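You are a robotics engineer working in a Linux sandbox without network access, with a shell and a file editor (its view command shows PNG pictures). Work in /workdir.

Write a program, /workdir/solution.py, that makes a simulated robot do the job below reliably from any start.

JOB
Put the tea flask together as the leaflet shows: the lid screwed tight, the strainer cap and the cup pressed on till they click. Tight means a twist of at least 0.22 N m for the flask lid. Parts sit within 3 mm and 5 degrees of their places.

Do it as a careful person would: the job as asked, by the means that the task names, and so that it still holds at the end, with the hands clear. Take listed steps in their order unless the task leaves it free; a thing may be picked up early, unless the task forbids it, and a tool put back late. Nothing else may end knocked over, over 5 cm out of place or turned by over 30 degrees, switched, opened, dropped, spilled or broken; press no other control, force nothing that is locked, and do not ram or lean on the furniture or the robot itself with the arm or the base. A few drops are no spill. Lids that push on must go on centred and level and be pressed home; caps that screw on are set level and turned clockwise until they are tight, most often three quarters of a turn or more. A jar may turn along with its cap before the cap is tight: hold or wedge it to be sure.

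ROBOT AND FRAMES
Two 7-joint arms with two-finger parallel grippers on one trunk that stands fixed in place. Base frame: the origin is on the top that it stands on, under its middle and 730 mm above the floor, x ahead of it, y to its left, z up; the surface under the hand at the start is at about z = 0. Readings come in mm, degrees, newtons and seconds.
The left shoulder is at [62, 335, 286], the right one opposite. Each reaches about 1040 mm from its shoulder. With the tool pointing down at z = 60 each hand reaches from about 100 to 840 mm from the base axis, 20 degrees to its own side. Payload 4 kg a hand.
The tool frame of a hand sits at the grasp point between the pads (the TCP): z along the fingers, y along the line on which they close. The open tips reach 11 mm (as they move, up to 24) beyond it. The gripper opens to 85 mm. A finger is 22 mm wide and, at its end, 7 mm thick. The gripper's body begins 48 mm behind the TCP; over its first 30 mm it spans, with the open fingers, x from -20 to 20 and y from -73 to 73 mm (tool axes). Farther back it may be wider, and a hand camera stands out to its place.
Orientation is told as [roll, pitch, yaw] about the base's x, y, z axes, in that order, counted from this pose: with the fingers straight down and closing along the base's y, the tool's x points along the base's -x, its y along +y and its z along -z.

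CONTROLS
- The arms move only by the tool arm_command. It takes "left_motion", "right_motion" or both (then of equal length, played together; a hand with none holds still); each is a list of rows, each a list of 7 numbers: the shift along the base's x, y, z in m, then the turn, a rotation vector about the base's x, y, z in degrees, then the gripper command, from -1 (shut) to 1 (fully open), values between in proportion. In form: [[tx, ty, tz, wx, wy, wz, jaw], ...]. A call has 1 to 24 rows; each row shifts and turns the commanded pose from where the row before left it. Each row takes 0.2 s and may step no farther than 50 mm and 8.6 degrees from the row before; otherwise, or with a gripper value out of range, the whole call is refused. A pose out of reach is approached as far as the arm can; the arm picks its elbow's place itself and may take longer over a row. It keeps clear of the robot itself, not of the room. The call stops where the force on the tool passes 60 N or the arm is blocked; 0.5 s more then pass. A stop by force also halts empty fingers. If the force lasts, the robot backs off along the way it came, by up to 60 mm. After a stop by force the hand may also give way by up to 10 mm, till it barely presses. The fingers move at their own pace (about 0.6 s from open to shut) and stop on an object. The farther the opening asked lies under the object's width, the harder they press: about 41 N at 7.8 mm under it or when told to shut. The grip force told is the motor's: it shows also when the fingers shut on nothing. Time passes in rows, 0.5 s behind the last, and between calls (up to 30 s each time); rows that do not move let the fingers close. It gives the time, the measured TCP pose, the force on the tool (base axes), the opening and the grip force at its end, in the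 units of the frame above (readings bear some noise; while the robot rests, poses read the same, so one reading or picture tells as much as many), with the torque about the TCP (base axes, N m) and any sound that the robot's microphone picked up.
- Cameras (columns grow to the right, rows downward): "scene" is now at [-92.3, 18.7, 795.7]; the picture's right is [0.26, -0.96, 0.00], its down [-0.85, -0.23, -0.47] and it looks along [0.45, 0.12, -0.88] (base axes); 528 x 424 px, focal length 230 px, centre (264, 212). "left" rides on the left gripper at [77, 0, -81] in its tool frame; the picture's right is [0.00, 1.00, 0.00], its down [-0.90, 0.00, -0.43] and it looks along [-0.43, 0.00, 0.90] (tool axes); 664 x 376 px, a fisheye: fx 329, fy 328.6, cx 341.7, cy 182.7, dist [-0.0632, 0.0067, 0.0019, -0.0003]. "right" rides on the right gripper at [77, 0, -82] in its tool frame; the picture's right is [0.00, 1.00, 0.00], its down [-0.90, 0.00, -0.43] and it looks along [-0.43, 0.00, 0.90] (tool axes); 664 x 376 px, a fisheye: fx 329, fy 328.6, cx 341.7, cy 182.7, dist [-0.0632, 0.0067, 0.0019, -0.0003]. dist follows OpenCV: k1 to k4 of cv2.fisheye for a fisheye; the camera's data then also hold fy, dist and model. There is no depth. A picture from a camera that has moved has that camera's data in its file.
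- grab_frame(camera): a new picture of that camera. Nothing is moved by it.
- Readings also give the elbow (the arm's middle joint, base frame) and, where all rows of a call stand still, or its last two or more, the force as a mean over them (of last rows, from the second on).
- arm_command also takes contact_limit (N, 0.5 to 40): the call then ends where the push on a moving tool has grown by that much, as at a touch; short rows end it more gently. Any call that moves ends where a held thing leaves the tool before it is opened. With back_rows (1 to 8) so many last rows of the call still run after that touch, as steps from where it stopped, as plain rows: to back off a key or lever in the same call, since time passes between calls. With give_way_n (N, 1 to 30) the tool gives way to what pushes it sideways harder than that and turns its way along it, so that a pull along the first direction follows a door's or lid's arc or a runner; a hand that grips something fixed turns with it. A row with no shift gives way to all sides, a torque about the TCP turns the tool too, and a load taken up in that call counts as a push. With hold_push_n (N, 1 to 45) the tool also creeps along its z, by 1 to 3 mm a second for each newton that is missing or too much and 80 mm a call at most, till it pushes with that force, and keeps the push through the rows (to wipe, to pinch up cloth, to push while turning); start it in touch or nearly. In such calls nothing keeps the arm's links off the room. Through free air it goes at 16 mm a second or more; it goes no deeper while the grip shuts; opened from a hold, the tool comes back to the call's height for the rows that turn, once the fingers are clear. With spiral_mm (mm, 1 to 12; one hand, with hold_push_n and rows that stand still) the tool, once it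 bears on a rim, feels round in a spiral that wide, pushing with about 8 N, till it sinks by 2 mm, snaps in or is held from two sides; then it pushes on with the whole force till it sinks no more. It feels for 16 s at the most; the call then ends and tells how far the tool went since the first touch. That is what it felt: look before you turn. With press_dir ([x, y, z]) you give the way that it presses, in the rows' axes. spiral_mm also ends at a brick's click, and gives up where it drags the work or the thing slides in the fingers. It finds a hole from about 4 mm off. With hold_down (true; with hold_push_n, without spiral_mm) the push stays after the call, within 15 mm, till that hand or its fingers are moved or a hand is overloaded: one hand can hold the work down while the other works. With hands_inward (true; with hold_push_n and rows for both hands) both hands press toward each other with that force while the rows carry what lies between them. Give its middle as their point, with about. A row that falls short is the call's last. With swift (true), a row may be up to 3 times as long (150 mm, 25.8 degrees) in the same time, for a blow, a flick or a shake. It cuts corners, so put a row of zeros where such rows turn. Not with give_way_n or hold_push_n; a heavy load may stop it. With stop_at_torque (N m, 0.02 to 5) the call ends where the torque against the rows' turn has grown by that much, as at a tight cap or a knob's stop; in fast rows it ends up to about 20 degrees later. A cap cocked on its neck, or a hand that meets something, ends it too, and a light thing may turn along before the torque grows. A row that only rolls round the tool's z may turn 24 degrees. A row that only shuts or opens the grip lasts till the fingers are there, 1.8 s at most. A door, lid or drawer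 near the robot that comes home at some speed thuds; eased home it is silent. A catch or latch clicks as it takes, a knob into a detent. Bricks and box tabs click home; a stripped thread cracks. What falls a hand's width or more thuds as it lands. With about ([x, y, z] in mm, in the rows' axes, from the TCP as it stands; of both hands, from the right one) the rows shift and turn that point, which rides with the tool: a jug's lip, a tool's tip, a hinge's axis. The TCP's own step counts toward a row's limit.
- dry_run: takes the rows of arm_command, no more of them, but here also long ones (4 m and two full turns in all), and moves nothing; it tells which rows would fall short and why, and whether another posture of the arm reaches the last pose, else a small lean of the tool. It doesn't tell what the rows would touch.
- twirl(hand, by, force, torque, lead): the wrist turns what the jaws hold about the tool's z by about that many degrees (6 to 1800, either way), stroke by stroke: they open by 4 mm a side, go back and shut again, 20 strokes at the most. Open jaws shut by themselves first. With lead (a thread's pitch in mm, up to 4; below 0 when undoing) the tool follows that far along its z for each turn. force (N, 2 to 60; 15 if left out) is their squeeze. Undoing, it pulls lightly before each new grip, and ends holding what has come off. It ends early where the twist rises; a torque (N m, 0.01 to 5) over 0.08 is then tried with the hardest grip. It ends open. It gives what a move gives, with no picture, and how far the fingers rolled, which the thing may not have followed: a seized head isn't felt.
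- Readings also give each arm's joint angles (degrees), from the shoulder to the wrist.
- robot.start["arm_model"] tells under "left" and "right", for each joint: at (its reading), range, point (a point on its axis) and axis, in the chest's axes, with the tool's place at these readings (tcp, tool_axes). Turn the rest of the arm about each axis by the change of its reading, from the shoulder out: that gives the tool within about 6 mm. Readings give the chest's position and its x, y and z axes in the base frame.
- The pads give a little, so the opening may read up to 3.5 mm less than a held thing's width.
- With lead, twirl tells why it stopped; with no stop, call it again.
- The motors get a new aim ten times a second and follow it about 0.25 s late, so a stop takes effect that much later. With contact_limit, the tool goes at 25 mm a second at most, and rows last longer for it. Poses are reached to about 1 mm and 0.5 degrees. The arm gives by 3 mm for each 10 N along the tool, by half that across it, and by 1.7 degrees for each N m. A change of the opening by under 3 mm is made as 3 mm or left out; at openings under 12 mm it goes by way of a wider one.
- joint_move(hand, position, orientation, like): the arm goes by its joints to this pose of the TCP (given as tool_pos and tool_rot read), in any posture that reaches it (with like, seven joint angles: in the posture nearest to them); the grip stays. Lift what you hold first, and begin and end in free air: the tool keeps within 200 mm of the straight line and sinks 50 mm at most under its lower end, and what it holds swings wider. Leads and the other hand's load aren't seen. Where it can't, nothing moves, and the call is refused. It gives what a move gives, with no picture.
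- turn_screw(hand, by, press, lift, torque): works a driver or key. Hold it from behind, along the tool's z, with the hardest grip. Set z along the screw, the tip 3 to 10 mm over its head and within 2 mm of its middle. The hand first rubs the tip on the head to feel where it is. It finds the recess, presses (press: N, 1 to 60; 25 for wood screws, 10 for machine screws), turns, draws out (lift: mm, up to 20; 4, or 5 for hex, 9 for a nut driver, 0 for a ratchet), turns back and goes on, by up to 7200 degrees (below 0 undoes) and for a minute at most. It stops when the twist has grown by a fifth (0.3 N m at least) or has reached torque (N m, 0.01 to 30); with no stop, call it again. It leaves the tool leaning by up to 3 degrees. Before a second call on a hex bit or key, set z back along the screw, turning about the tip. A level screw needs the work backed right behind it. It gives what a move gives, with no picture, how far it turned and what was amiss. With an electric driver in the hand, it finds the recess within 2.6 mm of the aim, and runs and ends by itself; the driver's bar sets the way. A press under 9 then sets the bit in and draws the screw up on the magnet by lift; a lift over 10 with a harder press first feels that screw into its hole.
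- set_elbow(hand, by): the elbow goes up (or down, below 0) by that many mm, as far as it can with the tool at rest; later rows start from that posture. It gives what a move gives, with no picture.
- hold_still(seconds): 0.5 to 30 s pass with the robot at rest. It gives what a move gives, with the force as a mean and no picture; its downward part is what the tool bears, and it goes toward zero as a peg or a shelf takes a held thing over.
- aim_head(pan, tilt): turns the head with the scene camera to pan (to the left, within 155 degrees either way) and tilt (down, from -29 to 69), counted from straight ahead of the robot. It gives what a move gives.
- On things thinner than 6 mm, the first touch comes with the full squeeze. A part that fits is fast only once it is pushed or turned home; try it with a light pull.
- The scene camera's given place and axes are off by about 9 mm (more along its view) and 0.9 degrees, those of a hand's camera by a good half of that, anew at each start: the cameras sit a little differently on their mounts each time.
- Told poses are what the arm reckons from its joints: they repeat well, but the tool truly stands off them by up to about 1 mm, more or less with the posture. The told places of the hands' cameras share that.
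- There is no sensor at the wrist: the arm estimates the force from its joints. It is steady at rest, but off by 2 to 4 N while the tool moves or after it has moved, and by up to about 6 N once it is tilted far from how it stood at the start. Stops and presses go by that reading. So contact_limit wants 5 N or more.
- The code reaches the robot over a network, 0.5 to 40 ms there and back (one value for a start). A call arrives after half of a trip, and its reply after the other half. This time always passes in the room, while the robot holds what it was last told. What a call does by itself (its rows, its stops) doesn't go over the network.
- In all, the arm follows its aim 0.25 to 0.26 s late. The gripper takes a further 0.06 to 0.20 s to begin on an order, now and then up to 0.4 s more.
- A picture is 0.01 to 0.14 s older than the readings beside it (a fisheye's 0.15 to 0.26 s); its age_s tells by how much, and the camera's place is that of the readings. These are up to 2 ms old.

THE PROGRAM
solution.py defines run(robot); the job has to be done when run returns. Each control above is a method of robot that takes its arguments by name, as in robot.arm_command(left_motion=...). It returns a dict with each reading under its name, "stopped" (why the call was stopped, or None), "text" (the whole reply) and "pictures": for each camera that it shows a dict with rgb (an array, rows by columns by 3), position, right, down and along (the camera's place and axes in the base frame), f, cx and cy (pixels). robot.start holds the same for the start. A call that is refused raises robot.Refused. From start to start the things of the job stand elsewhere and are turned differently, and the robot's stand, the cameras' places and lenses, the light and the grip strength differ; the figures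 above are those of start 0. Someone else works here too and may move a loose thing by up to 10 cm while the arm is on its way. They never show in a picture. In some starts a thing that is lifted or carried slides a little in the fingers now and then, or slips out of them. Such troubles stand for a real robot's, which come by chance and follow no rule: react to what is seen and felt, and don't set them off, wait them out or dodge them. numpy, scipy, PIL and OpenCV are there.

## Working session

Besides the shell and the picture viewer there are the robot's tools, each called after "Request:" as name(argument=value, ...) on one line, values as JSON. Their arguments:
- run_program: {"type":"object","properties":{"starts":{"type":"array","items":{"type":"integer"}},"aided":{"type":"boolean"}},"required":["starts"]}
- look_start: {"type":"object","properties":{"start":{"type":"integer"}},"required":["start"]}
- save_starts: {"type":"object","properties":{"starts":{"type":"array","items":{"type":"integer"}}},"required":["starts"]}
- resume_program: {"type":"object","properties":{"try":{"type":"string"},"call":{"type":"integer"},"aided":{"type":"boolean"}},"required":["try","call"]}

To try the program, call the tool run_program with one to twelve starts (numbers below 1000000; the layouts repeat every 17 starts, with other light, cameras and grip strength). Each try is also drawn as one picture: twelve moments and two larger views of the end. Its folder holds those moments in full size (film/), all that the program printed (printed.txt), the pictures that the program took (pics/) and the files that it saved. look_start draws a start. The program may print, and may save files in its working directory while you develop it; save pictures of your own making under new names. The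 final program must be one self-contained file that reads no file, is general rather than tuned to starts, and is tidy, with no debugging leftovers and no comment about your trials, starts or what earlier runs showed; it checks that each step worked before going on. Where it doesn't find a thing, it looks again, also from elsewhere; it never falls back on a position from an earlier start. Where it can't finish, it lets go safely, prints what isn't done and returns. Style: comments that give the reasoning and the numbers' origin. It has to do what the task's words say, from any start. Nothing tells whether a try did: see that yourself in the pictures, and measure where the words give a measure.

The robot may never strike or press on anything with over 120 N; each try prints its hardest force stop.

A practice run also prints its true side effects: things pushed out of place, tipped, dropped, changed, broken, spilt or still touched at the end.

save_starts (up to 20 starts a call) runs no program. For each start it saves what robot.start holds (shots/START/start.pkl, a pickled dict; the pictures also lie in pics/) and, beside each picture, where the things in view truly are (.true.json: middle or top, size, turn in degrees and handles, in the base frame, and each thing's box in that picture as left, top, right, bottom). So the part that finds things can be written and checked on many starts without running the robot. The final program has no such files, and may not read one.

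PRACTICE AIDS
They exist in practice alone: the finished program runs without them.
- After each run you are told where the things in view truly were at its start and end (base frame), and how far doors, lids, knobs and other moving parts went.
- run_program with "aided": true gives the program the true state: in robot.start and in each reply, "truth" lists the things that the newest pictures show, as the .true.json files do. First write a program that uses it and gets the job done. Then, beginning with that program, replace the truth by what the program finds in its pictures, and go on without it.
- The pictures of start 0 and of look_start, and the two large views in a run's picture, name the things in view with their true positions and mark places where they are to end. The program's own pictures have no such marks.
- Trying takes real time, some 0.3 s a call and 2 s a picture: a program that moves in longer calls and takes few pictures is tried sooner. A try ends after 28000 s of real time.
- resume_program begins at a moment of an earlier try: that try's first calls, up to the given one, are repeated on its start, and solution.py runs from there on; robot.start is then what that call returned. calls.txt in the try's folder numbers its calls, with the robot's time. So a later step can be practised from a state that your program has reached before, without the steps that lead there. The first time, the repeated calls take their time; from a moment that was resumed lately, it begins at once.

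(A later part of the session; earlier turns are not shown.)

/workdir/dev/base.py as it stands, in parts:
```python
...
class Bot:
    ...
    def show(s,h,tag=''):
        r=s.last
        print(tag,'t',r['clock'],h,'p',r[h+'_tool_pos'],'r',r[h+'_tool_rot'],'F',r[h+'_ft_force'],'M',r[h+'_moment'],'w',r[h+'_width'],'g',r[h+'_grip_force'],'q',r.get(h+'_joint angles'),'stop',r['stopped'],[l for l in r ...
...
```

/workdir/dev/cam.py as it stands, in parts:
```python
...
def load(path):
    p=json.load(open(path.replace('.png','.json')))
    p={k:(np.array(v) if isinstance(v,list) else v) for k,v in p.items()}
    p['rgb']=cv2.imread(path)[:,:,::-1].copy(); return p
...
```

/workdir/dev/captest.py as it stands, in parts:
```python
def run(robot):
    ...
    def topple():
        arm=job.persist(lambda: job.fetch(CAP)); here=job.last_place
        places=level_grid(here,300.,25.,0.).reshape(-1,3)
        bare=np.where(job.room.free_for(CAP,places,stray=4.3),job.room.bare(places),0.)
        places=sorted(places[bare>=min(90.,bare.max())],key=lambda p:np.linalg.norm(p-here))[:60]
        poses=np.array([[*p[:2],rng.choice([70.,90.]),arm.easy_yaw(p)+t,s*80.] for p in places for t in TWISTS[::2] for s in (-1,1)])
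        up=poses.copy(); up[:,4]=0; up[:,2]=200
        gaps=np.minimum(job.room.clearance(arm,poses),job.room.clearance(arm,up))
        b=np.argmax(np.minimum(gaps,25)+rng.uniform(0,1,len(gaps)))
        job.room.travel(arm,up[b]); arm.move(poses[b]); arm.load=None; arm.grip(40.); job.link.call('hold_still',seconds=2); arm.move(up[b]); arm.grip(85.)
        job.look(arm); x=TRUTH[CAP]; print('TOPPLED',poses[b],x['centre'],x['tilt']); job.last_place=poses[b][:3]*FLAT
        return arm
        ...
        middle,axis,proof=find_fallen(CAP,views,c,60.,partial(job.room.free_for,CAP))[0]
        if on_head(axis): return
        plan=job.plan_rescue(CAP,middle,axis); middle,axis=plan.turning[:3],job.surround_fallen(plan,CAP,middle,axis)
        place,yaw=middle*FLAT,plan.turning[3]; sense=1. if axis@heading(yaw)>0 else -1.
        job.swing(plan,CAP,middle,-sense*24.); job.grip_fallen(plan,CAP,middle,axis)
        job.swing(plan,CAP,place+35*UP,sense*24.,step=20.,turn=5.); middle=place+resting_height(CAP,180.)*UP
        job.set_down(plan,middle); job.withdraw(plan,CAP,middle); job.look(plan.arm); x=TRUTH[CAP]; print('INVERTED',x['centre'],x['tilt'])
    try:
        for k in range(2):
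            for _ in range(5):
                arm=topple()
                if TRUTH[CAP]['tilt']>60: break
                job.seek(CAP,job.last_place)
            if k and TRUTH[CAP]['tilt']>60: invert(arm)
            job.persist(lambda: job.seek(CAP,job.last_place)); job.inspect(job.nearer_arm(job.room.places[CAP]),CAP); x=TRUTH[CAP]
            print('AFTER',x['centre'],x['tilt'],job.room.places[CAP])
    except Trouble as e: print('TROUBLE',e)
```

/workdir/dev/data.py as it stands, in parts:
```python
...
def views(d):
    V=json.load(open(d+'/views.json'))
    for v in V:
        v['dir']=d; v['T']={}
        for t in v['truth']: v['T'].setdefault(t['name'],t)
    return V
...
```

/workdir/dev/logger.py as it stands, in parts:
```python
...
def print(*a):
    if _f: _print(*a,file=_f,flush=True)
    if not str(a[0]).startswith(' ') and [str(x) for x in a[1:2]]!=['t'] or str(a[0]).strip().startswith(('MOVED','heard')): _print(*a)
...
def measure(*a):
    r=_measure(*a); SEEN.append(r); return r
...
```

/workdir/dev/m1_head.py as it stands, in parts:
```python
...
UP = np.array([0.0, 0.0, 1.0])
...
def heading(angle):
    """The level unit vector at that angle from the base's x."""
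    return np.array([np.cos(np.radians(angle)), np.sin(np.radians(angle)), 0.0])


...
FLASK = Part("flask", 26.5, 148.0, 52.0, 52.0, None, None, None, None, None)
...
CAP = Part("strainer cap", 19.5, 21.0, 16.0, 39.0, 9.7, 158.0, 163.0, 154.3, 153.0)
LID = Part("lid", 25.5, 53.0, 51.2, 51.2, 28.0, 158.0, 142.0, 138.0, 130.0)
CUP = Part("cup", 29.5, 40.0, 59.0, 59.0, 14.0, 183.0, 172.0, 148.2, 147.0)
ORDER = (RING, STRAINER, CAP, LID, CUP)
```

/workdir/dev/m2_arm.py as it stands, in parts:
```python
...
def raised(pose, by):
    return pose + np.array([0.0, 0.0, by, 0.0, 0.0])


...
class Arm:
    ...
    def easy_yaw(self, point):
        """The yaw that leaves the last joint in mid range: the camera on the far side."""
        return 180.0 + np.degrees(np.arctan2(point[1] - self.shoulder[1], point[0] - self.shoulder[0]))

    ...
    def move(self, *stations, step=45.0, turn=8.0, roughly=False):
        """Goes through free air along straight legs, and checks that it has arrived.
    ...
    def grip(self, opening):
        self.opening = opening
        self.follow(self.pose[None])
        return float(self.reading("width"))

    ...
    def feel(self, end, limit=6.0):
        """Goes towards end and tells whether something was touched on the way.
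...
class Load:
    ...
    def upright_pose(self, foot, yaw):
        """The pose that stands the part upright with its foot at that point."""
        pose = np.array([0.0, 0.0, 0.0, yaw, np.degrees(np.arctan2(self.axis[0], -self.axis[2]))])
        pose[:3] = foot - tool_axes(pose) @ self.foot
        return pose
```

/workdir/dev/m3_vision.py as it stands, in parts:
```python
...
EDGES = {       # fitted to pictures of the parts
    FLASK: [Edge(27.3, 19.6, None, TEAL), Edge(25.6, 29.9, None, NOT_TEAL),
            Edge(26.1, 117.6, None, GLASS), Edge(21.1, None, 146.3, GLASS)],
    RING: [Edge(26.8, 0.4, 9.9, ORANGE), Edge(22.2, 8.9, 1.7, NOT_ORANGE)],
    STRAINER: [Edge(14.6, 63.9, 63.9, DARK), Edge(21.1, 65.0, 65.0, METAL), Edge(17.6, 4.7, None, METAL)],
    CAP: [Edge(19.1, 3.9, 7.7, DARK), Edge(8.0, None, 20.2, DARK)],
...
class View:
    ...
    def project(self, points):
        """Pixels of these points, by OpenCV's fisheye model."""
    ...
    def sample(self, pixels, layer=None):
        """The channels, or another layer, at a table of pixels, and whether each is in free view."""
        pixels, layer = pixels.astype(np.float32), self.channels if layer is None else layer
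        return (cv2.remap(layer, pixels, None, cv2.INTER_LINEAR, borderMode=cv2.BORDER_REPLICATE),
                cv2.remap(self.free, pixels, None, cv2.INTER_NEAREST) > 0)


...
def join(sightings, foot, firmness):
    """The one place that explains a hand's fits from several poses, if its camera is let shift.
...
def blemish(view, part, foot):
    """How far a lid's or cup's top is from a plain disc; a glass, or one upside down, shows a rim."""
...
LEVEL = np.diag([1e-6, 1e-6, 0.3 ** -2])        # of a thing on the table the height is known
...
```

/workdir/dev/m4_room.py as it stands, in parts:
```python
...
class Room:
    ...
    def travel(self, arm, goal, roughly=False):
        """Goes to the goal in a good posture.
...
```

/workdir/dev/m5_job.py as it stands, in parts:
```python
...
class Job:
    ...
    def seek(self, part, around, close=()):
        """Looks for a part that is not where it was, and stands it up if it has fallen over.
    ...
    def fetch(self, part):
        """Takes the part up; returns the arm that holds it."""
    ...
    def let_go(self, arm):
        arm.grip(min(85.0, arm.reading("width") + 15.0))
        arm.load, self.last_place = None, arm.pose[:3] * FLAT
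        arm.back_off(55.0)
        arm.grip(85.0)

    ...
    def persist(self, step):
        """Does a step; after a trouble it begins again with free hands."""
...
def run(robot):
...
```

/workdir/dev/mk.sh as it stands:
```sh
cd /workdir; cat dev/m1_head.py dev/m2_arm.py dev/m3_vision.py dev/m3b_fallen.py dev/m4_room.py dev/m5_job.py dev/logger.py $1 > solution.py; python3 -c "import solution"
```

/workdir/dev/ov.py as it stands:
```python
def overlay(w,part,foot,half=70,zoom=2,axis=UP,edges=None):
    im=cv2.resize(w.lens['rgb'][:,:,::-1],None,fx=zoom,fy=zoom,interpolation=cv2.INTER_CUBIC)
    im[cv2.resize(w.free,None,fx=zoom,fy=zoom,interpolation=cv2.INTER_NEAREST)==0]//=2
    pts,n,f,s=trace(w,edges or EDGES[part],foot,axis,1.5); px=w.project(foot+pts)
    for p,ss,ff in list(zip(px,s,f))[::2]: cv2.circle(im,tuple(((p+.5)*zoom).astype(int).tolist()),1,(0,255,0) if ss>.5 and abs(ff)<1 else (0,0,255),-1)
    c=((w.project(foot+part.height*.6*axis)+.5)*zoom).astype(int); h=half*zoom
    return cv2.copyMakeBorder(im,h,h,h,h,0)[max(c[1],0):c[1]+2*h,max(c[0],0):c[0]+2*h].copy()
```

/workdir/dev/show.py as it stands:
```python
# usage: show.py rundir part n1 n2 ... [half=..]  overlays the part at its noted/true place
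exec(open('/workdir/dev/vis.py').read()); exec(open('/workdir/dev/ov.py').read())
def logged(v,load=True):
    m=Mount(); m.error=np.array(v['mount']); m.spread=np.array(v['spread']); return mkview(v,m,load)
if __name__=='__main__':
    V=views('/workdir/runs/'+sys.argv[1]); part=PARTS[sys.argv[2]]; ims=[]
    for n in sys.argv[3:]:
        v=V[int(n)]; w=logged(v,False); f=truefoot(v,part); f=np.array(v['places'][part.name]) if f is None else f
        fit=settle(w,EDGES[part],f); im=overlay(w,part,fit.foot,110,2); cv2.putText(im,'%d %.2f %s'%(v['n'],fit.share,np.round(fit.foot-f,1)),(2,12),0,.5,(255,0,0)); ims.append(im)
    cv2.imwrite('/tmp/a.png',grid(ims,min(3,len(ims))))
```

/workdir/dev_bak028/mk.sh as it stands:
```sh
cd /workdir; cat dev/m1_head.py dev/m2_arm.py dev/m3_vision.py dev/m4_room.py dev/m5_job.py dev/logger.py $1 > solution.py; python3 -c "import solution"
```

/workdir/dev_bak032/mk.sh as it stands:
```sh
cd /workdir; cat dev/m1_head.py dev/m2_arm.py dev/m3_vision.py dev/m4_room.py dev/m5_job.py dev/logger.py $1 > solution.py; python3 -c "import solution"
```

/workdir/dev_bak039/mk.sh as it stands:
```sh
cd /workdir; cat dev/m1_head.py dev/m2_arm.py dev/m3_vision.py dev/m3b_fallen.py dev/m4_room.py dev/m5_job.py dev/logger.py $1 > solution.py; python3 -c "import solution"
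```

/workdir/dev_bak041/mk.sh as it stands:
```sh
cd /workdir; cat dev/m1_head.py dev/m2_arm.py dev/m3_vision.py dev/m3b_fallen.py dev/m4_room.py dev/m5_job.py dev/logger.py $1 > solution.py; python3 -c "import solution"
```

```bash
cd /workdir && python3 - <<'EOF'
s=open('dev/captest.py').read()
s=s.replace("arm.move(poses[b]); arm.load=None","arm.move(poses[b],roughly=True); arm.load=None").replace("arm.move(up[b]); arm.grip(85.)","arm.move(up[b],roughly=True); arm.grip(85.)")
s=s.replace("""    try:
        for k in range(2):""","""    try:
        if job.room.places[FLASK][0]>590:
            arm=job.persist(lambda: job.fetch(CAP)); foot=np.array([165.,-345.,0.]); pose=arm.load.upright_pose(foot+15*UP,arm.easy_yaw(foot)); pose[4]=-33.
            job.room.travel(arm,raised(pose,80.)); arm.move(pose); arm.feel(raised(pose,-20.)); job.let_go(arm); job.last_place=foot; job.persist(lambda: job.seek(CAP,foot)); x=TRUTH[CAP]; print('PLACED',x['centre'],x['tilt'])
            for part in ORDER[:3]:
                job.link.sounds.clear(); job.persist(partial(job.fit,part))
            return
        for k in (1,0):""")
open('dev/captest.py','w').write(s)
EOF
sh dev/mk.sh dev/captest.py
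```

```text
(no output)
```

Request:
run_program(starts=[2,13,4], aided=true)

```text
start 2: the program ran to its end; ended at 385 s after 243 calls; force stops 0; side effects: none; picture: runs/047_start2/film.png
truly, at the start (base frame, mm): tea flask middle [596.0, -174.0, 74.0], turned 133.0 degrees; seal ring middle [144.0, -157.0, 5.0], turned 39.0 degrees; tea strainer middle [582.0, -51.0, 33.0], turned -159.0 degrees; strainer cap middle [251.0, -101.0, 11.0], turned -40.0 degrees; flask lid middle [365.0, -78.0, 27.0], turned 3.0 degrees; flask cup middle [387.0, -198.0, 20.0], turned 112.0 degrees; flask leaflet middle [420.0, 157.0, 133.0], turned -11.0 degrees; tall guest glass middle [733.0, 42.0, 50.0], turned -171.0 degrees; guest cup middle [733.0, 130.0, 36.0], turned 4.0 degrees
truly, at the end (base frame, mm): tea flask middle [596.0, -174.0, 74.0], turned 133.0 degrees; seal ring middle [596.0, -174.0, 125.0], turned -8.0 degrees; tea strainer middle [597.0, -174.0, 126.0], turned 171.0 degrees; strainer cap middle [597.0, -174.0, 164.0], turned -153.0 degrees; flask lid middle [365.0, -78.0, 27.0], turned 3.0 degrees; flask cup middle [387.0, -198.0, 20.0], turned 112.0 degrees; guest cup middle [733.0, -126.0, 36.0], turned -159.0 degrees; dimpled guest glass middle [738.0, -40.0, 28.0], turned 127.0 degrees; dimpled guest glass middle [829.0, -125.0, 28.0], turned -171.0 degrees; tall guest glass middle [733.0, 42.0, 50.0], turned -171.0 degrees; guest cup middle [825.0, -39.0, 36.0], turned 40.0 degrees; flask leaflet middle [420.0, 157.0, 133.0], turned -11.0 degrees; dimpled guest glass middle [830.0, 45.0, 28.0], turned 140.0 degrees; guest cup middle [733.0, 130.0, 36.0], turned 4.0 degrees; guest cup middle [829.0, 128.0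, 36.0], turned 141.0 degrees
    MOVED strainer cap [251.0, -101.0, 11.0] -> [289.0, -26.0, 11.0] tilt 0 t 111.0 ['still_there', 'fetch']
Trying again: the strainer cap is no longer where it was.
    MOVED strainer cap [290.0, -27.0, 79.0] -> [143.0, -339.0, 11.0] tilt 0 t 177.5 ['look_round', 'seek']
PLACED [143.0, -339.0, 11.0] 0

start 13: the program ran to its end; ended at 201 s after 109 calls; force stops 0; side effects: tf cap is still touched; gs leaflet is still touched; picture: runs/047_start13/film.png
truly, at the start (base frame, mm): tea flask middle [198.0, 6.0, 74.0], turned -10.0 degrees; seal ring middle [248.0, 122.0, 5.0], turned -59.0 degrees; tea strainer middle [189.0, 215.0, 33.0], turned -104.0 degrees; strainer cap middle [218.0, 305.0, 11.0], turned 129.0 degrees; flask lid middle [293.0, 215.0, 27.0], turned -79.0 degrees; flask cup middle [87.0, 143.0, 20.0], turned 61.0 degrees; flask leaflet middle [492.0, 216.0, 133.0], turned -74.0 degrees; tall guest glass middle [342.0, -233.0, 50.0], turned 99.0 degrees; guest cup middle [430.0, -233.0, 36.0], turned -86.0 degrees; ventilator leaflet middle [429.0, 800.0, 133.0], turned -90.0 degrees; cracked propeller middle [130.0, 565.0, 16.0], turned -70.0 degrees; dimpled guest glass middle [260.0, -238.0, 28.0], turned 37.0 degrees; guest cup middle [174.0, -233.0, 36.0], turned 111.0 degrees; wire guard middle [130.0, 800.0, 145.0], turned -90.0 degrees; thumb nut middle [130.0, 800.0, 131.0], turned -90.0 degrees; guest cup middle [428.0, -330.0, 36.0], turned 51.0 degrees
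truly, at the end (base frame, mm): tea flask middle [198.0, 6.0, 74.0], turned -10.0 degrees; seal ring middle [248.0, 122.0, 5.0], turned -59.0 degrees; tea strainer middle [189.0, 215.0, 33.0], turned -104.0 degrees; strainer cap middle [580.0, -170.0, 115.0], turned -158.0 degrees; flask lid middle [293.0, 215.0, 27.0], turned -79.0 degrees; flask cup middle [87.0, 143.0, 20.0], turned 61.0 degrees; guest cup middle [430.0, -233.0, 36.0], turned -86.0 degrees; guest cup middle [428.0, -330.0, 36.0], turned 51.0 degrees; tall guest glass middle [342.0, -233.0, 50.0], turned 99.0 degrees; dimpled guest glass middle [345.0, -330.0, 28.0], turned 50.0 degrees; dimpled guest glass middle [260.0, -238.0, 28.0], turned 37.0 degrees; guest cup middle [261.0, -325.0, 36.0], turned -50.0 degrees; flask leaflet middle [492.0, 216.0, 133.0], turned -74.0 degrees; guest cup middle [174.0, -233.0, 36.0], turned 111.0 degrees; dimpled guest glass middle [175.0, -329.0, 28.0], turned 99.0 degrees
    MOVED strainer cap [218.0, 304.0, 77.0] -> [274.0, 53.0, 11.0] tilt 0 t 134.8 ['top']
TOPPLED [342.4   4.9  90.  319.9  80. ] [274.0, 53.0, 11.0] 0
TROUBLE the right hand stayed 59 mm short of a pose (stopped in row 9 (right hand): the arm was blocked (forearm on something outside); the commanded pose is now the measured one)

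start 4: the program ran to its end; ended at 138 s after 69 calls; force stops 0; side effects: tf cap is still touched; picture: runs/047_start4/film.png
truly, at the start (base frame, mm): tea flask middle [304.0, -108.0, 74.0], turned -77.0 degrees; seal ring middle [466.0, -86.0, 5.0], turned 3.0 degrees; tea strainer middle [534.0, -187.0, 33.0], turned -32.0 degrees; strainer cap middle [480.0, 12.0, 11.0], turned 169.0 degrees; flask lid middle [197.0, -106.0, 27.0], turned 79.0 degrees; flask cup middle [563.0, -58.0, 20.0], turned 151.0 degrees; flask leaflet middle [434.0, 171.0, 133.0], turned 2.0 degrees; tall guest glass middle [733.0, 42.0, 50.0], turned -171.0 degrees; dimpled guest glass middle [738.0, -40.0, 28.0], turned 127.0 degrees; guest cup middle [733.0, -126.0, 36.0], turned -159.0 degrees; guest cup middle [733.0, 130.0, 36.0], turned 4.0 degrees; guest cup middle [825.0, -39.0, 36.0], turned 40.0 degrees; dimpled guest glass middle [830.0, 45.0, 28.0], turned 140.0 degrees; dimpled guest glass middle [829.0, -125.0, 28.0], turned -171.0 degrees; guest cup middle [829.0, 128.0, 36.0], turned 141.0 degrees
truly, at the end (base frame, mm): tea flask middle [304.0, -108.0, 74.0], turned -77.0 degrees; seal ring middle [466.0, -86.0, 5.0], turned 3.0 degrees; tea strainer middle [534.0, -187.0, 33.0], turned -32.0 degrees; strainer cap middle [294.0, -217.0, 226.0], turned 60.0 degrees; flask lid middle [197.0, -106.0, 27.0], turned 79.0 degrees; flask cup middle [563.0, -58.0, 20.0], turned 151.0 degrees; cracked propeller middle [-65.0, -170.0, 16.0], turned 20.0 degrees; flask leaflet middle [434.0, 171.0, 133.0], turned 2.0 degrees
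TROUBLE the left hand stayed 55 mm short of a pose (None)
```

```bash
cd /workdir && cat runs/041_start67/printed.txt | head -20; grep -n -i -E 'thud|left the tool|heard' runs/041_start67/calls.txt | cut -c1-200 | head; sed -n 1,3p runs/041_start67/calls.txt | cut -c1-250; wc -l runs/041_start6[67]/calls.txt; cat runs/041_start66/printed.txt | head -20;  grep -n -i -E 'thud|left the tool|heard' runs/041_start66/calls.txt | cut -c1-200 | head -20
```

```text
Trying again: the strainer cap slipped out of the fingers.
Trying again: the strainer cap is no longer where it was.
Trying again: the strainer cap is no longer where it was.
Trying again: the strainer cap is no longer where it was.
Trying again: the strainer cap is no longer where it was.
Not done: the strainer cap is no longer where it was. Still to be fitted: strainer cap, lid, cup.
1 1.1 s hold_still
2 1.1 s grab_frame
3 2.1 s hold_still
  568 runs/041_start66/calls.txt
  243 runs/041_start67/calls.txt
  811 total
Trying again: the seal ring slipped out of the fingers.
Trying again: the lid slipped out of the fingers.
Trying again: the lid slipped out of the fingers.
Trying again: the lid slipped out of the fingers.
Trying again: the lid is nowhere to be seen on the table.
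Trying again: the lid is nowhere to be seen on the table.
Not done: the lid is nowhere to be seen on the table. Still to be fitted: lid, cup.
```

```bash
cd /workdir && for s in 67 66; do python3 - $s <<'EOF'
import sys
L=[l.split() for l in open(f'/workdir/runs/041_start{sys.argv[1]}/calls.txt')]
print(' '.join((l[0]+':' if int(l[0])%10==0 else '')+{'hold_still':'h','grab_frame':'P','arm_command':'a'}.get(l[3],l[3]) for l in L[90:]))
EOF
done; ls runs/041_start67 runs/041_start67/pics | head -30; ls runs/041_start67/pics | wc -l
```

```text
h P a h P set_elbow a h P 100:a a a a h P a h P a 110:h P a h P a a a h P 120:a a a a h P a h P a 130:h P a h P a h P a h 140:P a h P a a a a h P 150:a h P a a a a h P a 160:h P a h P a h P a h 170:P a h P a h P a h P 180:a h P a a h P a a h 190:P a h P a h P a a h 200:P a a h P a h P a h 210:P a a h P a a h P a 220:h P a h P a a h P a 230:a h P a h P a h P a 240:a h P a
a h P a h P set_elbow a h 100:P set_elbow a a h P a a a a 110:h P a h P a h P a h 120:P a a h P a a a a h 130:P a h P a h P a h P 140:a h P a h P set_elbow a h P 150:a a a a h P a h P a 160:h P a h P a a a h P 170:a a a a h P a h P a 180:h P a h P a h P a h 190:P set_elbow a h P a a a a h 200:P a h P a h P a h P 210:a a h P a a a a a a 220:h P a h P a h P a h 230:P a h P a h P a h P 240:a a a a h P a a a a 250:a h P a h P a h P a 260:h P a h P a h P a h 270:P a h P a h P a a h 280:P a a a a a a a a a 290:a a a a a a a a a a 300:a h P a h P a h P set_elbow 310:a a a h P a h P a h 320:P a h P a h P a h P 330:a h P a a a a a a a 340:a a h P a h P a h P 350:a h P a h P a h P a 360:h P a h P a h P a a 370:h P a a a a a a a a 380:a h P a h P a h P a 390:h P a h P a h P a h 400:P a h P a h P a h P 410:a h P a h P a h P a 420:h P a h P a h P a h 430:P a h P a h P a h P 440:a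 h P a h P a h P a 450:h P a h P a h P a h 460:P a h P a h P a h P 470:a h P a h P a h P a 480:h P a h P a h P a h 490:P a h P a h P a h P 500:a h P a h P a h P a 510:h P a h P a h P a h 520:P a h P a h P a h P 530:a h P a h P a h P a 540:h P a h P a h P a h 550:P a h P a h P a h P 560:a h P a h P a h P
runs/041_start67:
calls.txt
film
film.png
pics
printed.txt
solution.py

runs/041_start67/pics:
000_left.json
000_left.png
000_right.json
000_right.png
000_scene.json
000_scene.png
002_left.json
002_left.png
004_right.json
004_right.png
007_left.json
007_left.png
011_left.json
011_left.png
015_left.json
015_left.png
018_right.json
018_right.png
022_right.json
022_right.png
026_right.json
146
```

```bash
cd /workdir && sh dev/mk.sh
```

```text
(no output)
```

Request:
resume_program(try="041_start67", call=242, aided=true)

```text
start 67: the program ran to its end; ended at 1311 s after 563 calls; force stops 0; side effects: none; picture: runs/048_start67/film.png
truly, at the start (base frame, mm): tea flask middle [218.0, 585.0, 74.0], turned -96.0 degrees; seal ring middle [188.0, 743.0, 5.0], turned 6.0 degrees; tea strainer middle [350.0, 551.0, 33.0], turned 144.0 degrees; strainer cap middle [60.0, 514.0, 11.0], turned -91.0 degrees; flask lid middle [310.0, 364.0, 27.0], turned -42.0 degrees; flask cup middle [191.0, 460.0, 20.0], turned 170.0 degrees; guest cup middle [428.0, 70.0, 36.0], turned 51.0 degrees; tall guest glass middle [343.0, 167.0, 50.0], turned 99.0 degrees; dimpled guest glass middle [345.0, 70.0, 28.0], turned 50.0 degrees; guest cup middle [261.0, 75.0, 36.0], turned -50.0 degrees; guest cup middle [430.0, 167.0, 36.0], turned -86.0 degrees; cracked propeller middle [130.0, 965.0, 16.0], turned -70.0 degrees; dimpled guest glass middle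 [260.0, 162.0, 28.0], turned 37.0 degrees; dimpled guest glass middle [176.0, 71.0, 28.0], turned 99.0 degrees; guest cup middle [174.0, 167.0, 36.0], turned 111.0 degrees; small tray middle [280.0, -115.0, 9.0], turned -90.0 degrees
truly, at the end (base frame, mm): tea flask middle [220.0, 590.0, 74.0], turned -58.0 degrees; seal ring middle [220.0, 590.0, 125.0], turned 28.0 degrees; flask cup middle [220.0, 590.0, 167.0], turned -135.0 degrees; flask leaflet middle [517.0, 555.0, 133.0], turned -92.0 degrees; guest set leaflet middle [557.0, -235.0, 160.0], turned -90.0 degrees; small tray middle [280.0, -115.0, 9.0], turned -90.0 degrees
Trying again: the hand missed the fallen strainer.
    MOVED strainer cap [166.0, 532.0, 11.0] -> [182.0, 701.0, 11.0] tilt 0 t 657.5 ['look_round', 'inspect', 'fetch']
Trying again: the flask is not found in one place twice.
    MOVED lid [309.0, 366.0, 27.0] -> [331.0, 615.0, 27.0] tilt 180 t 966.9 ['look_round', 'inspect', 'fetch']
The flask is put together.
```

```bash
cd /workdir && cut -c1-190 runs/048_start67/log.txt | grep -v -E '^\s+(push|stroke)' | head -150
```

```text
    find 7 locate/locate_all cup [ 0.5 -1.3  0. ] 0.87/4 (0.61/2 [181 474]) d9.5
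    find 7 locate/locate_all seal ring NONE d9.5
    find 7 locate/locate_all strainer cap [ 2.4 -0.1  0.4] 0.76/4 (0.50/2 [152 556]) d9.5
    find 7 locate/locate_all strainer [ 127.1 -514.   -93. ] (0.55/4 [346  70]) d8.3
    find 7 locate/locate_all lid [-1.8 -4.5 -0. ] 0.71/3 (0.62/3 [182  69]) d6.2
    find 7 locate/locate_all flask [-4.8 -7.1 -0. ] 0.30/2 d6.2
    find 10 locate/locate_all cup [ 0.1 -0.3 -0.2] 0.85/7 (0.21/2 [214 587]) d2.1
    find 10 locate/locate_all seal ring NONE d2.1
    find 10 locate/locate_all strainer cap [-0.2  0.9  0.4] 0.64/6 (0.34/3 [176  69]) d1.9
    find 10 locate/locate_all strainer [ 127.1 -514.   -92.9] (0.56/4 [346  70]) d1.9
    find 10 locate/locate_all lid [-0.1  0.7 -0.1] 0.73/6 (0.60/3 [178  70]) d1.8
    find 10 locate/locate_all flask [-0.4  0.1  0.1] 0.35/6 d1.6
seal ring t 434.3
    find 13 seen_on_flask/fit seal ring [ 0.3  0.7 -4.7] 0.52/3 d1.4
  seen seal ring [-0.2  0.6 -4.7]
    find 13 locate/seen_on_flask flask [-0.6  0.6  0. ] 0.47/3 d1.3
    find 16 seen_on_flask/fit seal ring [ 0.3  0.6 -3.9] 0.52/3 d1.3
  seen seal ring [-0.   0.  -3.9]
    find 16 locate/seen_on_flask flask [-0.6  0.5 -0. ] 0.48/3 d1.4
strainer t 472.7
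  unroll left [-138.   -17.8 -175.4  106.5   -1.8   55.9 -104.3]
  unrolled [  40.    10.    -2.3   78.3    0.3   91.8 -110.1]
    find 19 locate/inspect strainer NONE d1.4
    fallen 19 strainer 0.36 [345.1  76. ] inv; 0.30 [146.1 176. ] -18; 0.25 [522.1 294. ] -171; ([219.0, 584.0, 126.0], 0) 2s
    find 22 locate/raise_fallen strainer NONE d1.4
    fallen 22 strainer 0.35 [350.1  68. ] inv; 0.20 [320.1  26. ] 3; 0.20 [348.1  27. ] 3; ([219.0, 584.0, 126.0], 0) 0s
  plan left [350.1  68.   44.3 127.9   0. ] 35.2 [550.1 193.   32.5 114.4   0. ] 10.2
  still lying 0.28 0.28 [-2.  4.  0.]
Trying again: the hand missed the fallen strainer.
strainer t 532.6
    find 26 seen_on_flask/fit strainer [-0.6  0.5 -3.4] 0.75/3 (0.35/1 [239 462]) d1.4
  seen strainer [ 1.1 -0.9 -3.4]
    find 26 locate/seen_on_flask flask [ 0.1 -0.3 -0. ] 0.60/3 d1.4
    find 29 seen_on_flask/fit strainer [-0.6  0.8 -2.8] 0.78/3 (0.34/1 [240 462]) d1.4
  seen strainer [ 0.3  0.1 -2.8]
    find 29 locate/seen_on_flask flask [ 0.1 -0.  -0. ] 0.63/3 d1.4
strainer cap t 557.6
    find 32 locate/inspect strainer cap NONE 0.72/3 d1.4
    fallen 32 strainer cap 0.79 [165.8 532.9] inv; 0.61 [166.8 534.9] -114; 0.35 [361.8 619.9] -9; ([166.0, 532.0, 11.0], 180) 4s
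    find 35 locate/raise_fallen cup [ 0.2  0.2 -0.2] 0.87/3 d1.4
    find 35 locate/raise_fallen strainer cap NONE 0.71/3 d1.4
    fallen 35 strainer cap 0.80 [165.8 531.9] inv; 0.57 [164.8 535.9] -69; 0.18 [159.8 496.9] 96; ([166.0, 532.0, 11.0], 180) 1s
  plan left [157.3 534.6  28.9 342.3 -33. ] 39.0 [190.8 706.9  15.2 380.9   0. ] 9.6
  still lying 0.76 0.76 [-2.  1.  0.]
    MOVED strainer cap [166.0, 532.0, 11.0] -> [182.0, 701.0, 11.0] tilt 0 t 657.5 ['look_round', 'inspect', 'fetch']
    find 39 locate/inspect strainer cap [ 0.3  0.4 -0. ] 0.84/3 d1.4
    find 40 still_there/fetch strainer cap [0.2 1.7 0. ] 0.79/1 d1.4
    load 41 step [0. 0. 0.] bias [1.1 0.  0.3] err [0.5 0.2 0.5] 0
    load 42 step [ 0.  0. -0.] err [0.3 0.3 0.2] 0
    load 43 step [0.  0.  0.3] err [-0.   0.2  0.3] 0
    find 43 still_there/over_flask flask [ 0.2 -0.6 -0. ] 0.57/1 d1.4
    load 44 step [0. 0. 0.] err [ 0.2  0.2 -0.1] 0
    load 45 step [0. 0. 0.] err [0.4 0.1 0.4] 0
  down [0. 0. 0.] True 154.1 []
    find 48 seen_on_flask/fit strainer cap [ 0.2  0.5 -1.3] 0.78/3 (0.33/1 [287 475]) d1.4
  seen strainer cap [ 0.1  0.6 -1.3]
    find 48 locate/seen_on_flask flask [ 0.   0.5 -0. ] 0.67/3 d1.4
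lid t 715.0
    find 51 locate/inspect lid [ 0.1  0.4 -0. ] 0.80/3 (0.22/2 [431 368]) d1.5
    find 52 still_there/fetch lid [ 0.9  0.1 -0.1] 0.70/1 d1.5
    load 53 step [0. 0. 0.] bias [ 0.7 -0.4  0.9] err [ 0.2 -0.2  0.5] 0
    load 54 step [0.  0.  0.4] err [0.2 0.5 0.7] 0
    load 55 step [0.  0.  0.5] err [-0.2 -0.   1.4] 0
    find 55 still_there/over_flask flask NONE 0.00/0 d1.5
    load 56 step [-0.  -0.  -0.6] err [0.7 0.5 0.4] 0
    load 57 step [0.  0.  2.3] err [ 0.3 -0.1  0.9] 0
    load 58 step [-0.  -0.  -0.6] err [ 0.4 -0.3  0.1] 0
    find 58 locate/inspect flask [-0.2  0.6  0.1] 0.68/3 d1.5
    find 58 locate/inspect cup [ 0.5  0.5 -0. ] 0.74/2 d1.4
    load 59 step [0. 0. 1.] err [0.1 0.6 1.1] 0
    find 59 still_there/over_flask flask NONE 0.00/0 d1.4
    load 60 step [-0.  -0.  -0.7] err [0.7 0.3 0.1] 0
    load 61 step [0.  0.  0.7] err [0.  0.  0.9] 0
    load 62 step [-0.  -0.  -0.4] err [-0.2 -0.2  0.8] 0
    find 62 locate/inspect flask [0.2 0.6 0. ] 0.65/3 d1.5
    find 62 locate/inspect cup [ 0.6  0.6 -0. ] 0.75/2 d1.4
    load 63 step [-0.  -0.  -2.6] err [0.2 0.3 0.5] 0
    find 63 still_there/over_flask flask NONE 0.00/0 d1.4
    load 64 step [-0.  -0.  -5.6] err [0.6 0.1 0.5] 0
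    load 65 step [0.  0.  0.7] err [-0.1 -0.1  0.8] 0
    load 66 step [-0.  -0.  -0.6] err [0.1 0.2 0.5] 0
    find 66 locate/inspect flask [-0.   0.6  0. ] 0.65/3 d1.5
    find 66 locate/inspect cup [ 0.4  0.5 -0. ] 0.78/2 d1.5
Trying again: the flask is not found in one place twice.
lid t 822.4
    find 69 seen_on_flask/fit lid NONE (0.25/1 [290 458]) d1.5
  seen lid False
    find 72 locate/seek lid [-0.3  0.3 -0. ] 0.82/3 (0.61/2 [345  67]) d1.4
    find 75 locate/inspect lid NONE 0.81/3 d1.4
    fallen 75 lid 0.63 [307.7 366.3] inv; 0.36 [238.7 560.3] 129; 0.35 [169.7 640.3] 42; ([309.0, 366.0, 27.0], 0) 2s
    find 78 locate/raise_fallen lid [-0.1  0.3 -0. ] 0.80/3 d1.4
    find 81 locate/inspect lid NONE 0.80/3 (0.22/1 [207 226]) d1.4
    fallen 81 lid 0.62 [307.9 366.3] inv; 0.38 [239.9 559.3] 129; 0.36 [169.9 640.3] 42; ([309.0, 366.0, 27.0], 0) 2s
    find 84 locate/raise_fallen lid NONE 0.80/3 d1.4
    fallen 84 lid 0.60 [306.9 365.3] inv; 0.30 [309.9 371.3] -147; 0.18 [322.9 372.3] inv; ([309.0, 366.0, 27.0], 0) 0s
  plan left [306.9 365.3  36.  198.1   0. ] 51.2 [331.9 615.3  26.5  96.4   0. ] 15.0
  still lying 0.57 0.68 [6. 2. 0.]
    MOVED lid [309.0, 366.0, 27.0] -> [331.0, 615.0, 27.0] tilt 180 t 966.9 ['look_round', 'inspect', 'fetch']
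    find 88 locate/inspect lid NONE 0.80/3 d1.4
    fallen 88 lid 0.75 [330.9 615.3] inv; 0.34 [334.9 616.3] 141; 0.33 [142.9 603.3] -141; ([331.0, 615.0, 27.0], 180) 2s
    find 91 locate/raise_fallen lid NONE 0.76/3 d1.4
    fallen 91 lid 0.73 [330.9 615.3] inv; 0.33 [333.9 616.3] 141; 0.17 [392.9 607.3] 78; ([331.0, 615.0, 27.0], 180) 0s
  plan left [330.9 615.3  36.   96.5   0. ] 51.2 [330.9 615.3  26.5  96.5   0. ] 12.1
  still lying 0.67 0.68 [ 1. -5.  0.]
    find 95 locate/inspect lid [-0.1  0.5 -0.2] 0.83/3 (0.26/2 [445 742]) d1.5
    find 96 still_there/fetch lid [ 0.6  1.3 -0.1] 0.80/1 d1.5
    load 97 step [0. 0. 0.] bias [ 0.7 -0.3  0.6] err [-0.5  0.   0.5] 0
    load 98 step [-0.  -0.   0.5] err [0.2 0.1 0.9] 0
    load 99 step [ 0.  0. -0.] err [0.2 0.8 0.2] 0
    find 99 still_there/over_flask flask [-0.2  0.8 -0. ] 0.60/1 d1.5
    load 100 step [ 0.   0.  -0.2] err [-0.1 -0.1  0.9] 0
    load 101 step [-0.  -0.   0.6] err [0.2 0.5 1.2] 0
  down [0. 0. 0.] True 137.3 []
    find 102 still_there/over_flask flask [-0.1  0.8 -0. ] 0.64/1 d1.5
    find 105 seen_on_flask/fit lid [-0.1 -0.1 -2.1] 0.62/2 d1.5
  seen lid [ 1.7  4.9 -2.1]
    find 105 locate/seen_on_flask flask [-0.2 -0.2 -0. ] 0.73/3 d1.5
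cup t 1228.1
    find 108 locate/inspect cup [-0.  -0.1 -0.1] 0.76/3 d1.5
    find 109 still_there/fetch cup [ 0.9 -0.1 -0. ] 0.77/1 d1.5
    load 110 step [0. 0. 0.] bias [ 1.4 -0.3 -0.1] err [-0.1 -0.3  0. ] 0
    load 111 step [ 0.  -0.   0.1] err [-0.7  0.6  0.1] 0
    load 112 step [-0.1  0.  -0.4] err [-0.6 -0.   0.4] 0
    find 112 still_there/over_flask flask [-0.5 -0.5  0. ] 0.68/1 d1.5
    load 113 step [ 0.1 -0.   0.4] err [0.6 0.3 0.4] 0
    load 114 step [-0.1  0.  -0.3] err [ 0.  -0.2  0.5] 1
  down [0. 0. 0.] True 148.5 []
    find 115 still_there/over_flask flask [ 0.   0.3 -0. ] 0.57/1 d1.5
    find 118 seen_on_flask/fit cup [-0.   0.4 -1.4] 0.84/3 d1.5
  seen cup [ 0.2  0.6 -1.4]
    find 118 locate/seen_on_flask flask [-0.   0.4  0. ] 0.67/3 d1.5
The flask is put together.
```

```bash
cd /workdir && cat dev/crop.py dev/bl.py | head -60; python3 - <<'EOF'
import json
V=json.load(open('/workdir/runs/048_start67/views.json'))
for n in (49,50,51,55,73,74,75,76,77,78,82,83,84,86,87,88,99): print(n,[round(x) for x in V[n]['pose']])
EOF
```

```text
# usage: crop.py run:n:x:y ...   crops round a table point
import sys; A=sys.argv[1:]; sys.argv=sys.argv[:1]; __name__='x'; exec(open('/workdir/dev/show.py').read())
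ims=[]
for a in A:
    r,n,x,y=a.split(':'); V=views('/workdir/runs/'+r); v=V[int(n)]; w=logged(v,False)
    im=cv2.resize(w.lens['rgb'][:,:,::-1],None,fx=3,fy=3,interpolation=cv2.INTER_CUBIC); h=150
    c=((w.project(np.array([float(x),float(y),25.]))+.5)*3).astype(int)
    im=cv2.copyMakeBorder(im,h,h,h,h,0)[max(c[1],0):c[1]+2*h,max(c[0],0):c[0]+2*h].copy(); cv2.putText(im,a[:14],(2,12),0,.5,(255,0,0)); ims.append(cv2.resize(im,(2*h,2*h)) if im.size else np.zeros((2*h,2*h,3),np.uint8))
cv2.imwrite('/tmp/a.png',grid(ims,min(4,len(ims))))
exec(open('/workdir/dev/fdata.py').read())
import collections
D=collections.defaultdict(list)
for run in sorted(glob.glob('/workdir/runs/028_*')+glob.glob('/workdir/runs/026_*')):
    V=views(run)
    for i,v in enumerate(V[:-3]):
        if v['tag'][:2] in (['look_round','inspect'],['look_round','survey']) and i>=8 and V[i+1]['tag']==v['tag']==V[i+2]['tag'] and (i==8 or V[i-1]['tag']!=v['tag']):
            for part in (CUP,LID):
                P=V[i+3]['places'].get(part.name)
                if P is not None and np.linalg.norm(np.array(P[:2])-v['pose'][:2])<(250 if i==8 else 40):
                    W=[logged(x,False) for x in V[i:i+3]]; s=measure(EDGES[part],W,np.array(P),LEVEL)
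                    if len(s.fits)>1: D[part.name,v['tag'][1]].append(min(blemish(w,part,f.foot) for w,f in s.fits))
for k in D: print(k,np.sort(D[k]).round(3).tolist())
for run,part,n,k,c,a in CASES:
    if run=='030_start37': continue
    if run=='028_start35': c=np.array([432.,-38,26])
    V=views('/workdir/runs/'+run); out=[]
    for j in range(0,k,3):
        W=[logged(v,False) for v in V[n+j:n+j+3]]; s=max((measure(EDGES[part],W,g,LEVEL) for g in [c*[1,1,0],*search(EDGES[part],W,c*[1,1,0],40.)[:3]]),key=lambda s:s.proof)
        out.append('%.2f/%d'%(s.proof,len(s.fits))+(' b%.3f'%min(blemish(w,part,f.foot) for w,f in s.fits) if s.fits and part is not STRAINER else ''))
    print(part.name,ang(a),out)
49 [310, 365, 200, 298, 0]
50 [310, 365, 200, 188, 0]
51 [310, 365, 200, 78, 0]
55 [218, 586, 250, 238, 0]
73 [309, 366, 200, 78, 0]
74 [309, 366, 200, 188, 0]
75 [309, 366, 200, 298, 0]
76 [308, 366, 200, 298, 0]
77 [308, 366, 200, 188, 0]
78 [308, 366, 200, 78, 0]
82 [308, 366, 200, 298, 0]
83 [308, 366, 200, 188, 0]
84 [308, 366, 200, 78, 0]
86 [332, 615, 200, 116, 0]
87 [332, 615, 200, 226, 0]
88 [332, 615, 200, 336, 0]
99 [218, 585, 250, 238, 0]
```

```bash
cd /workdir && python3 dev/crop.py 048_start67:{49,50,51,73,74,75,86,87}:309:366 >/dev/null; python3 dev/crop.py 048_start67:{49,50,51}:309:366 048_start67:86:331:615 048_start67:{73,74,75}:309:366 048_start67:87:331:615; cp /tmp/a.png /tmp/a1.png; python3 - <<'EOF'
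import cv2,numpy as np
a=[cv2.imread(f'/workdir/runs/048_start67/v{n:03d}.png') for n in (55,99)]
cv2.imwrite('/tmp/b.png',np.hstack(a))
EOF
```

```text
(no output)
```

View /tmp/a1.png

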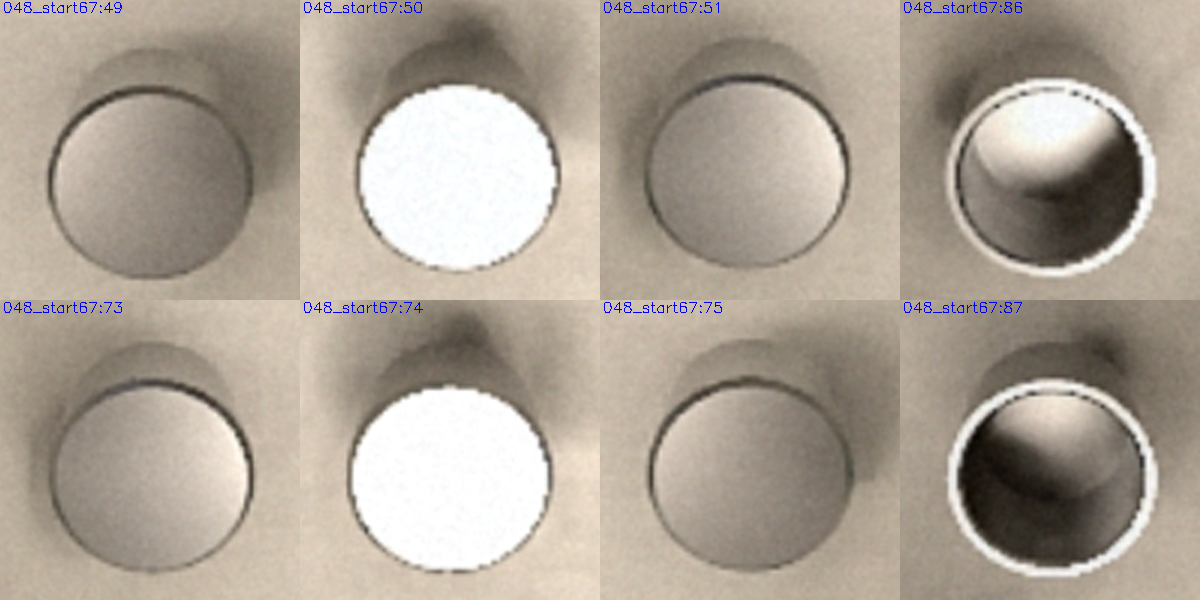

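View /tmp/b.png

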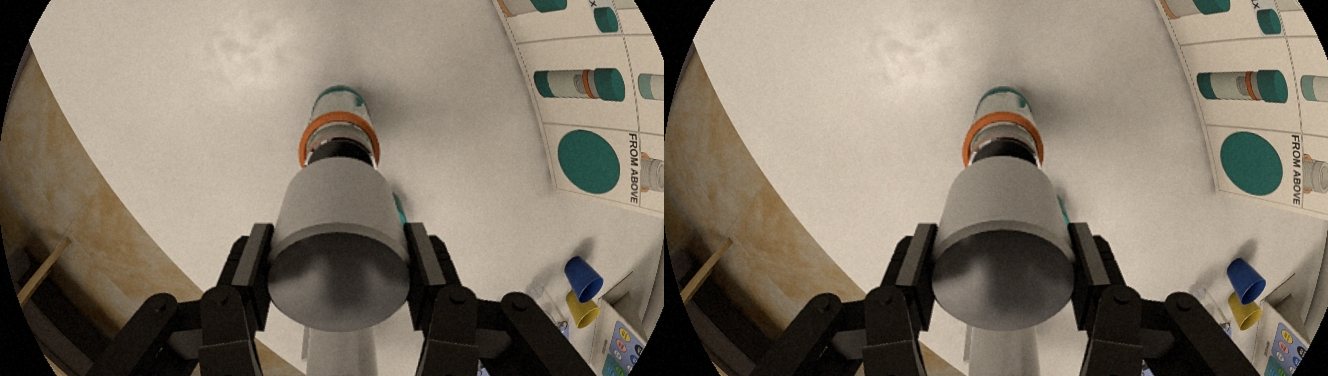

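```bash
cd /workdir && cat dev/show.py | head -30; cat dev/fdata.py | head -30; ls -d runs/04[2-8]* runs/03[3-9]* | tr '\n' ' '
```

```text
# usage: show.py rundir part n1 n2 ... [half=..]  overlays the part at its noted/true place
exec(open('/workdir/dev/vis.py').read()); exec(open('/workdir/dev/ov.py').read())
def logged(v,load=True):
    m=Mount(); m.error=np.array(v['mount']); m.spread=np.array(v['spread']); return mkview(v,m,load)
if __name__=='__main__':
    V=views('/workdir/runs/'+sys.argv[1]); part=PARTS[sys.argv[2]]; ims=[]
    for n in sys.argv[3:]:
        v=V[int(n)]; w=logged(v,False); f=truefoot(v,part); f=np.array(v['places'][part.name]) if f is None else f
        fit=settle(w,EDGES[part],f); im=overlay(w,part,fit.foot,110,2); cv2.putText(im,'%d %.2f %s'%(v['n'],fit.share,np.round(fit.foot-f,1)),(2,12),0,.5,(255,0,0)); ims.append(im)
    cv2.imwrite('/tmp/a.png',grid(ims,min(3,len(ims))))
import sys,time; A=sys.argv[1:]; sys.argv=sys.argv[:1]; __name__='x'; exec(open('/workdir/dev/show.py').read()); exec(open('/workdir/dev/m3b_fallen.py').read())
np.set_printoptions(precision=1,suppress=True,linewidth=170)
import glob,json
CASES=[]
for f in sorted(glob.glob('/workdir/runs/*/shots.json')):
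    for r in json.load(open(f)):
        c=np.array(r['centre']); a=np.array(r['axis'])
        if 'place' not in r: r['place']=[375,117,0] if a[2] else c
        if a[2] and r['tilt']<100: c=np.array(r['place'],float)
        CASES.append((f.split('/')[3],PARTS[r['part']],r['n'],6,c,a))
CASES+=[('027_start5',STRAINER,59,3,np.array([362.,-19,20]),heading(0)),('027_start3',STRAINER,62,3,np.array([296.,12,33]),-UP),('028_start35',LID,66,3,np.array([469.,-33,26]),heading(0))]
CASES+=[('031_start10',STRAINER,14,6,np.array([284.,784,20]),heading(0)),('031_start5',LID,14,6,np.array([459.,-116,25]),heading(0)),('031_start37',CUP,14,6,np.array([553.,-91,29]),heading(0)),('031_start13',CUP,14,6,np.array([319.,61,29]),heading(0))]
def ang(a): return 'inv' if a[2] else round(np.degrees(np.arctan2(a[1],a[0])))
runs/033_start13 runs/033_start5 runs/034_start10 runs/034_start13 runs/034_start3 runs/035_start11 runs/035_start7 runs/035_start9 runs/036_start5 runs/036_start7 runs/037_start7 runs/038_start7 runs/039_start7 runs/042_start64 runs/042_start66 runs/042_start67 runs/043_start1 runs/043_start11 runs/043_start13 runs/043_start16 runs/043_start2 runs/043_start4 runs/043_start66 runs/043_start9 runs/044_start13 runs/044_start16 runs/044_start2 runs/044_start4 runs/044_start66 runs/045_start13 runs/045_start2 runs/045_start9 runs/046_start13 runs/046_start2 runs/047_start13 runs/047_start2 runs/047_start4 runs/048_start67 
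```

```bash
cd /workdir && cat > dev/bl2.py <<'EOF'
import sys,time; A=sys.argv[1:]; sys.argv=sys.argv[:1]; __name__='x'; exec(open('/workdir/dev/show.py').read())
import glob,pickle,os
from multiprocessing import Pool
def polar(view,part,foot):
    offsets = np.arange(6.0, 33.0)[:, None, None] * [heading(angle) for angle in range(0, 360, 12)]
    offsets *= part.radius / LID.radius
    return view.sample(view.project(foot + part.height * UP + offsets))[0][..., 0]
def work(run):
    out=[]
    try: V=views(run)
    except Exception as e: return out
    i=0; T={}
    while i<len(V)-2:
        v=V[i]
        if not(v['tag'][0]=='look_round' and V[i+1]['tag']==v['tag']==V[i+2]['tag'] and not v['load'] and 'mount' in v and 'pose' in v): i+=1; continue
        things={}
        for x in V[i:i+3]:
            for t in x['truth']: things[t['name'],round(t['centre'][0]/20) if 'guest' in t['name'] else 0,round(t['centre'][1]/20) if 'guest' in t['name'] else 0]=t
        if not any(x['truth'] for x in V[:3]) and '/028_' in run or '/040_' in run:
            for nm,k in (('flask lid','lid'),('flask cup','cup')):
                P=V[min(i+3,len(V)-1)]['places'].get(k)
                if P is not None and not any(x['load'] and x['load'][0]==k for x in V[:i+3]): things[nm,0,0]=dict(name=nm,centre=P,tilt=0)
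        W=None
        for t in things.values():
            part={'flask lid':LID,'flask cup':CUP}.get(t['name'],LID if 'guest' in t['name'] and 'leaflet' not in t['name'] else None)
            if part is None or t['centre'][2]>60 or 10<t['tilt']<170: continue
            d=np.linalg.norm(np.array(t['centre'][:2])-v['pose'][:2]); high=v['pose'][2]>300
            if d>(350 if high else 130): continue
            W=W or [logged(x,False) for x in V[i:i+3]]
            s=measure(EDGES[part],W,np.array([*t['centre'][:2],0.]),LEVEL)
            if len(s.fits)>1 and s.proof>.25: out.append(dict(run=run.split('/')[-1],n=i,name=t['name'],inv=t['tilt']>90,d=d,high=high,proof=s.proof,pol=[polar(w,part,f.foot) for w,f in s.fits],old=[blemish(w,part,f.foot) for w,f in s.fits]))
        i+=3
    return out
if not os.path.exists('/tmp/bl2.pkl'):
    runs=[r for r in sorted(glob.glob('/workdir/runs/0[2-4]*')) if int(r.split('/')[-1][:3])>=26 and os.path.exists(r+'/views.json')]
    with Pool(os.cpu_count()) as p: R=sum(p.map(work,runs,1),[])
    pickle.dump(R,open('/tmp/bl2.pkl','wb'))
R=pickle.load(open('/tmp/bl2.pkl','rb')); print(len(R))
EOF
nproc; time OMP_NUM_THREADS=1 python3 dev/bl2.py
```

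```text
2Traceback (most recent call last):
  File "/workdir/dev/bl2.py", line 36, in <module>
    with Pool(os.cpu_count()) as p: R=sum(p.map(work,runs,1),[])
                                          ~~~~~^^^^^^^^^^^^^
    return self._map_async(func, iterable, mapstar, chunksize).get()
           ~~~~~~~~~~~~~~~~~~~~~~~~~~~~~~~~~~~~~~~~~~~~~~~~~~~~~~~^^
    raise self._value
    put(task)
    ~~~^^^^^^
    self._send_bytes(_ForkingPickler.dumps(obj))
                     ~~~~~~~~~~~~~~~~~~~~~^^^^^
    cls(buf, protocol).dump(obj)
    ~~~~~~~~~~~~~~~~~~~~~~~^^^^^
_pickle.PicklingError: Can't pickle <function work at 0x7fd9fdd17100>: import of module 'x' failed

real	0m0.364s
user	0m0.315s
sys	0m0.041s
```

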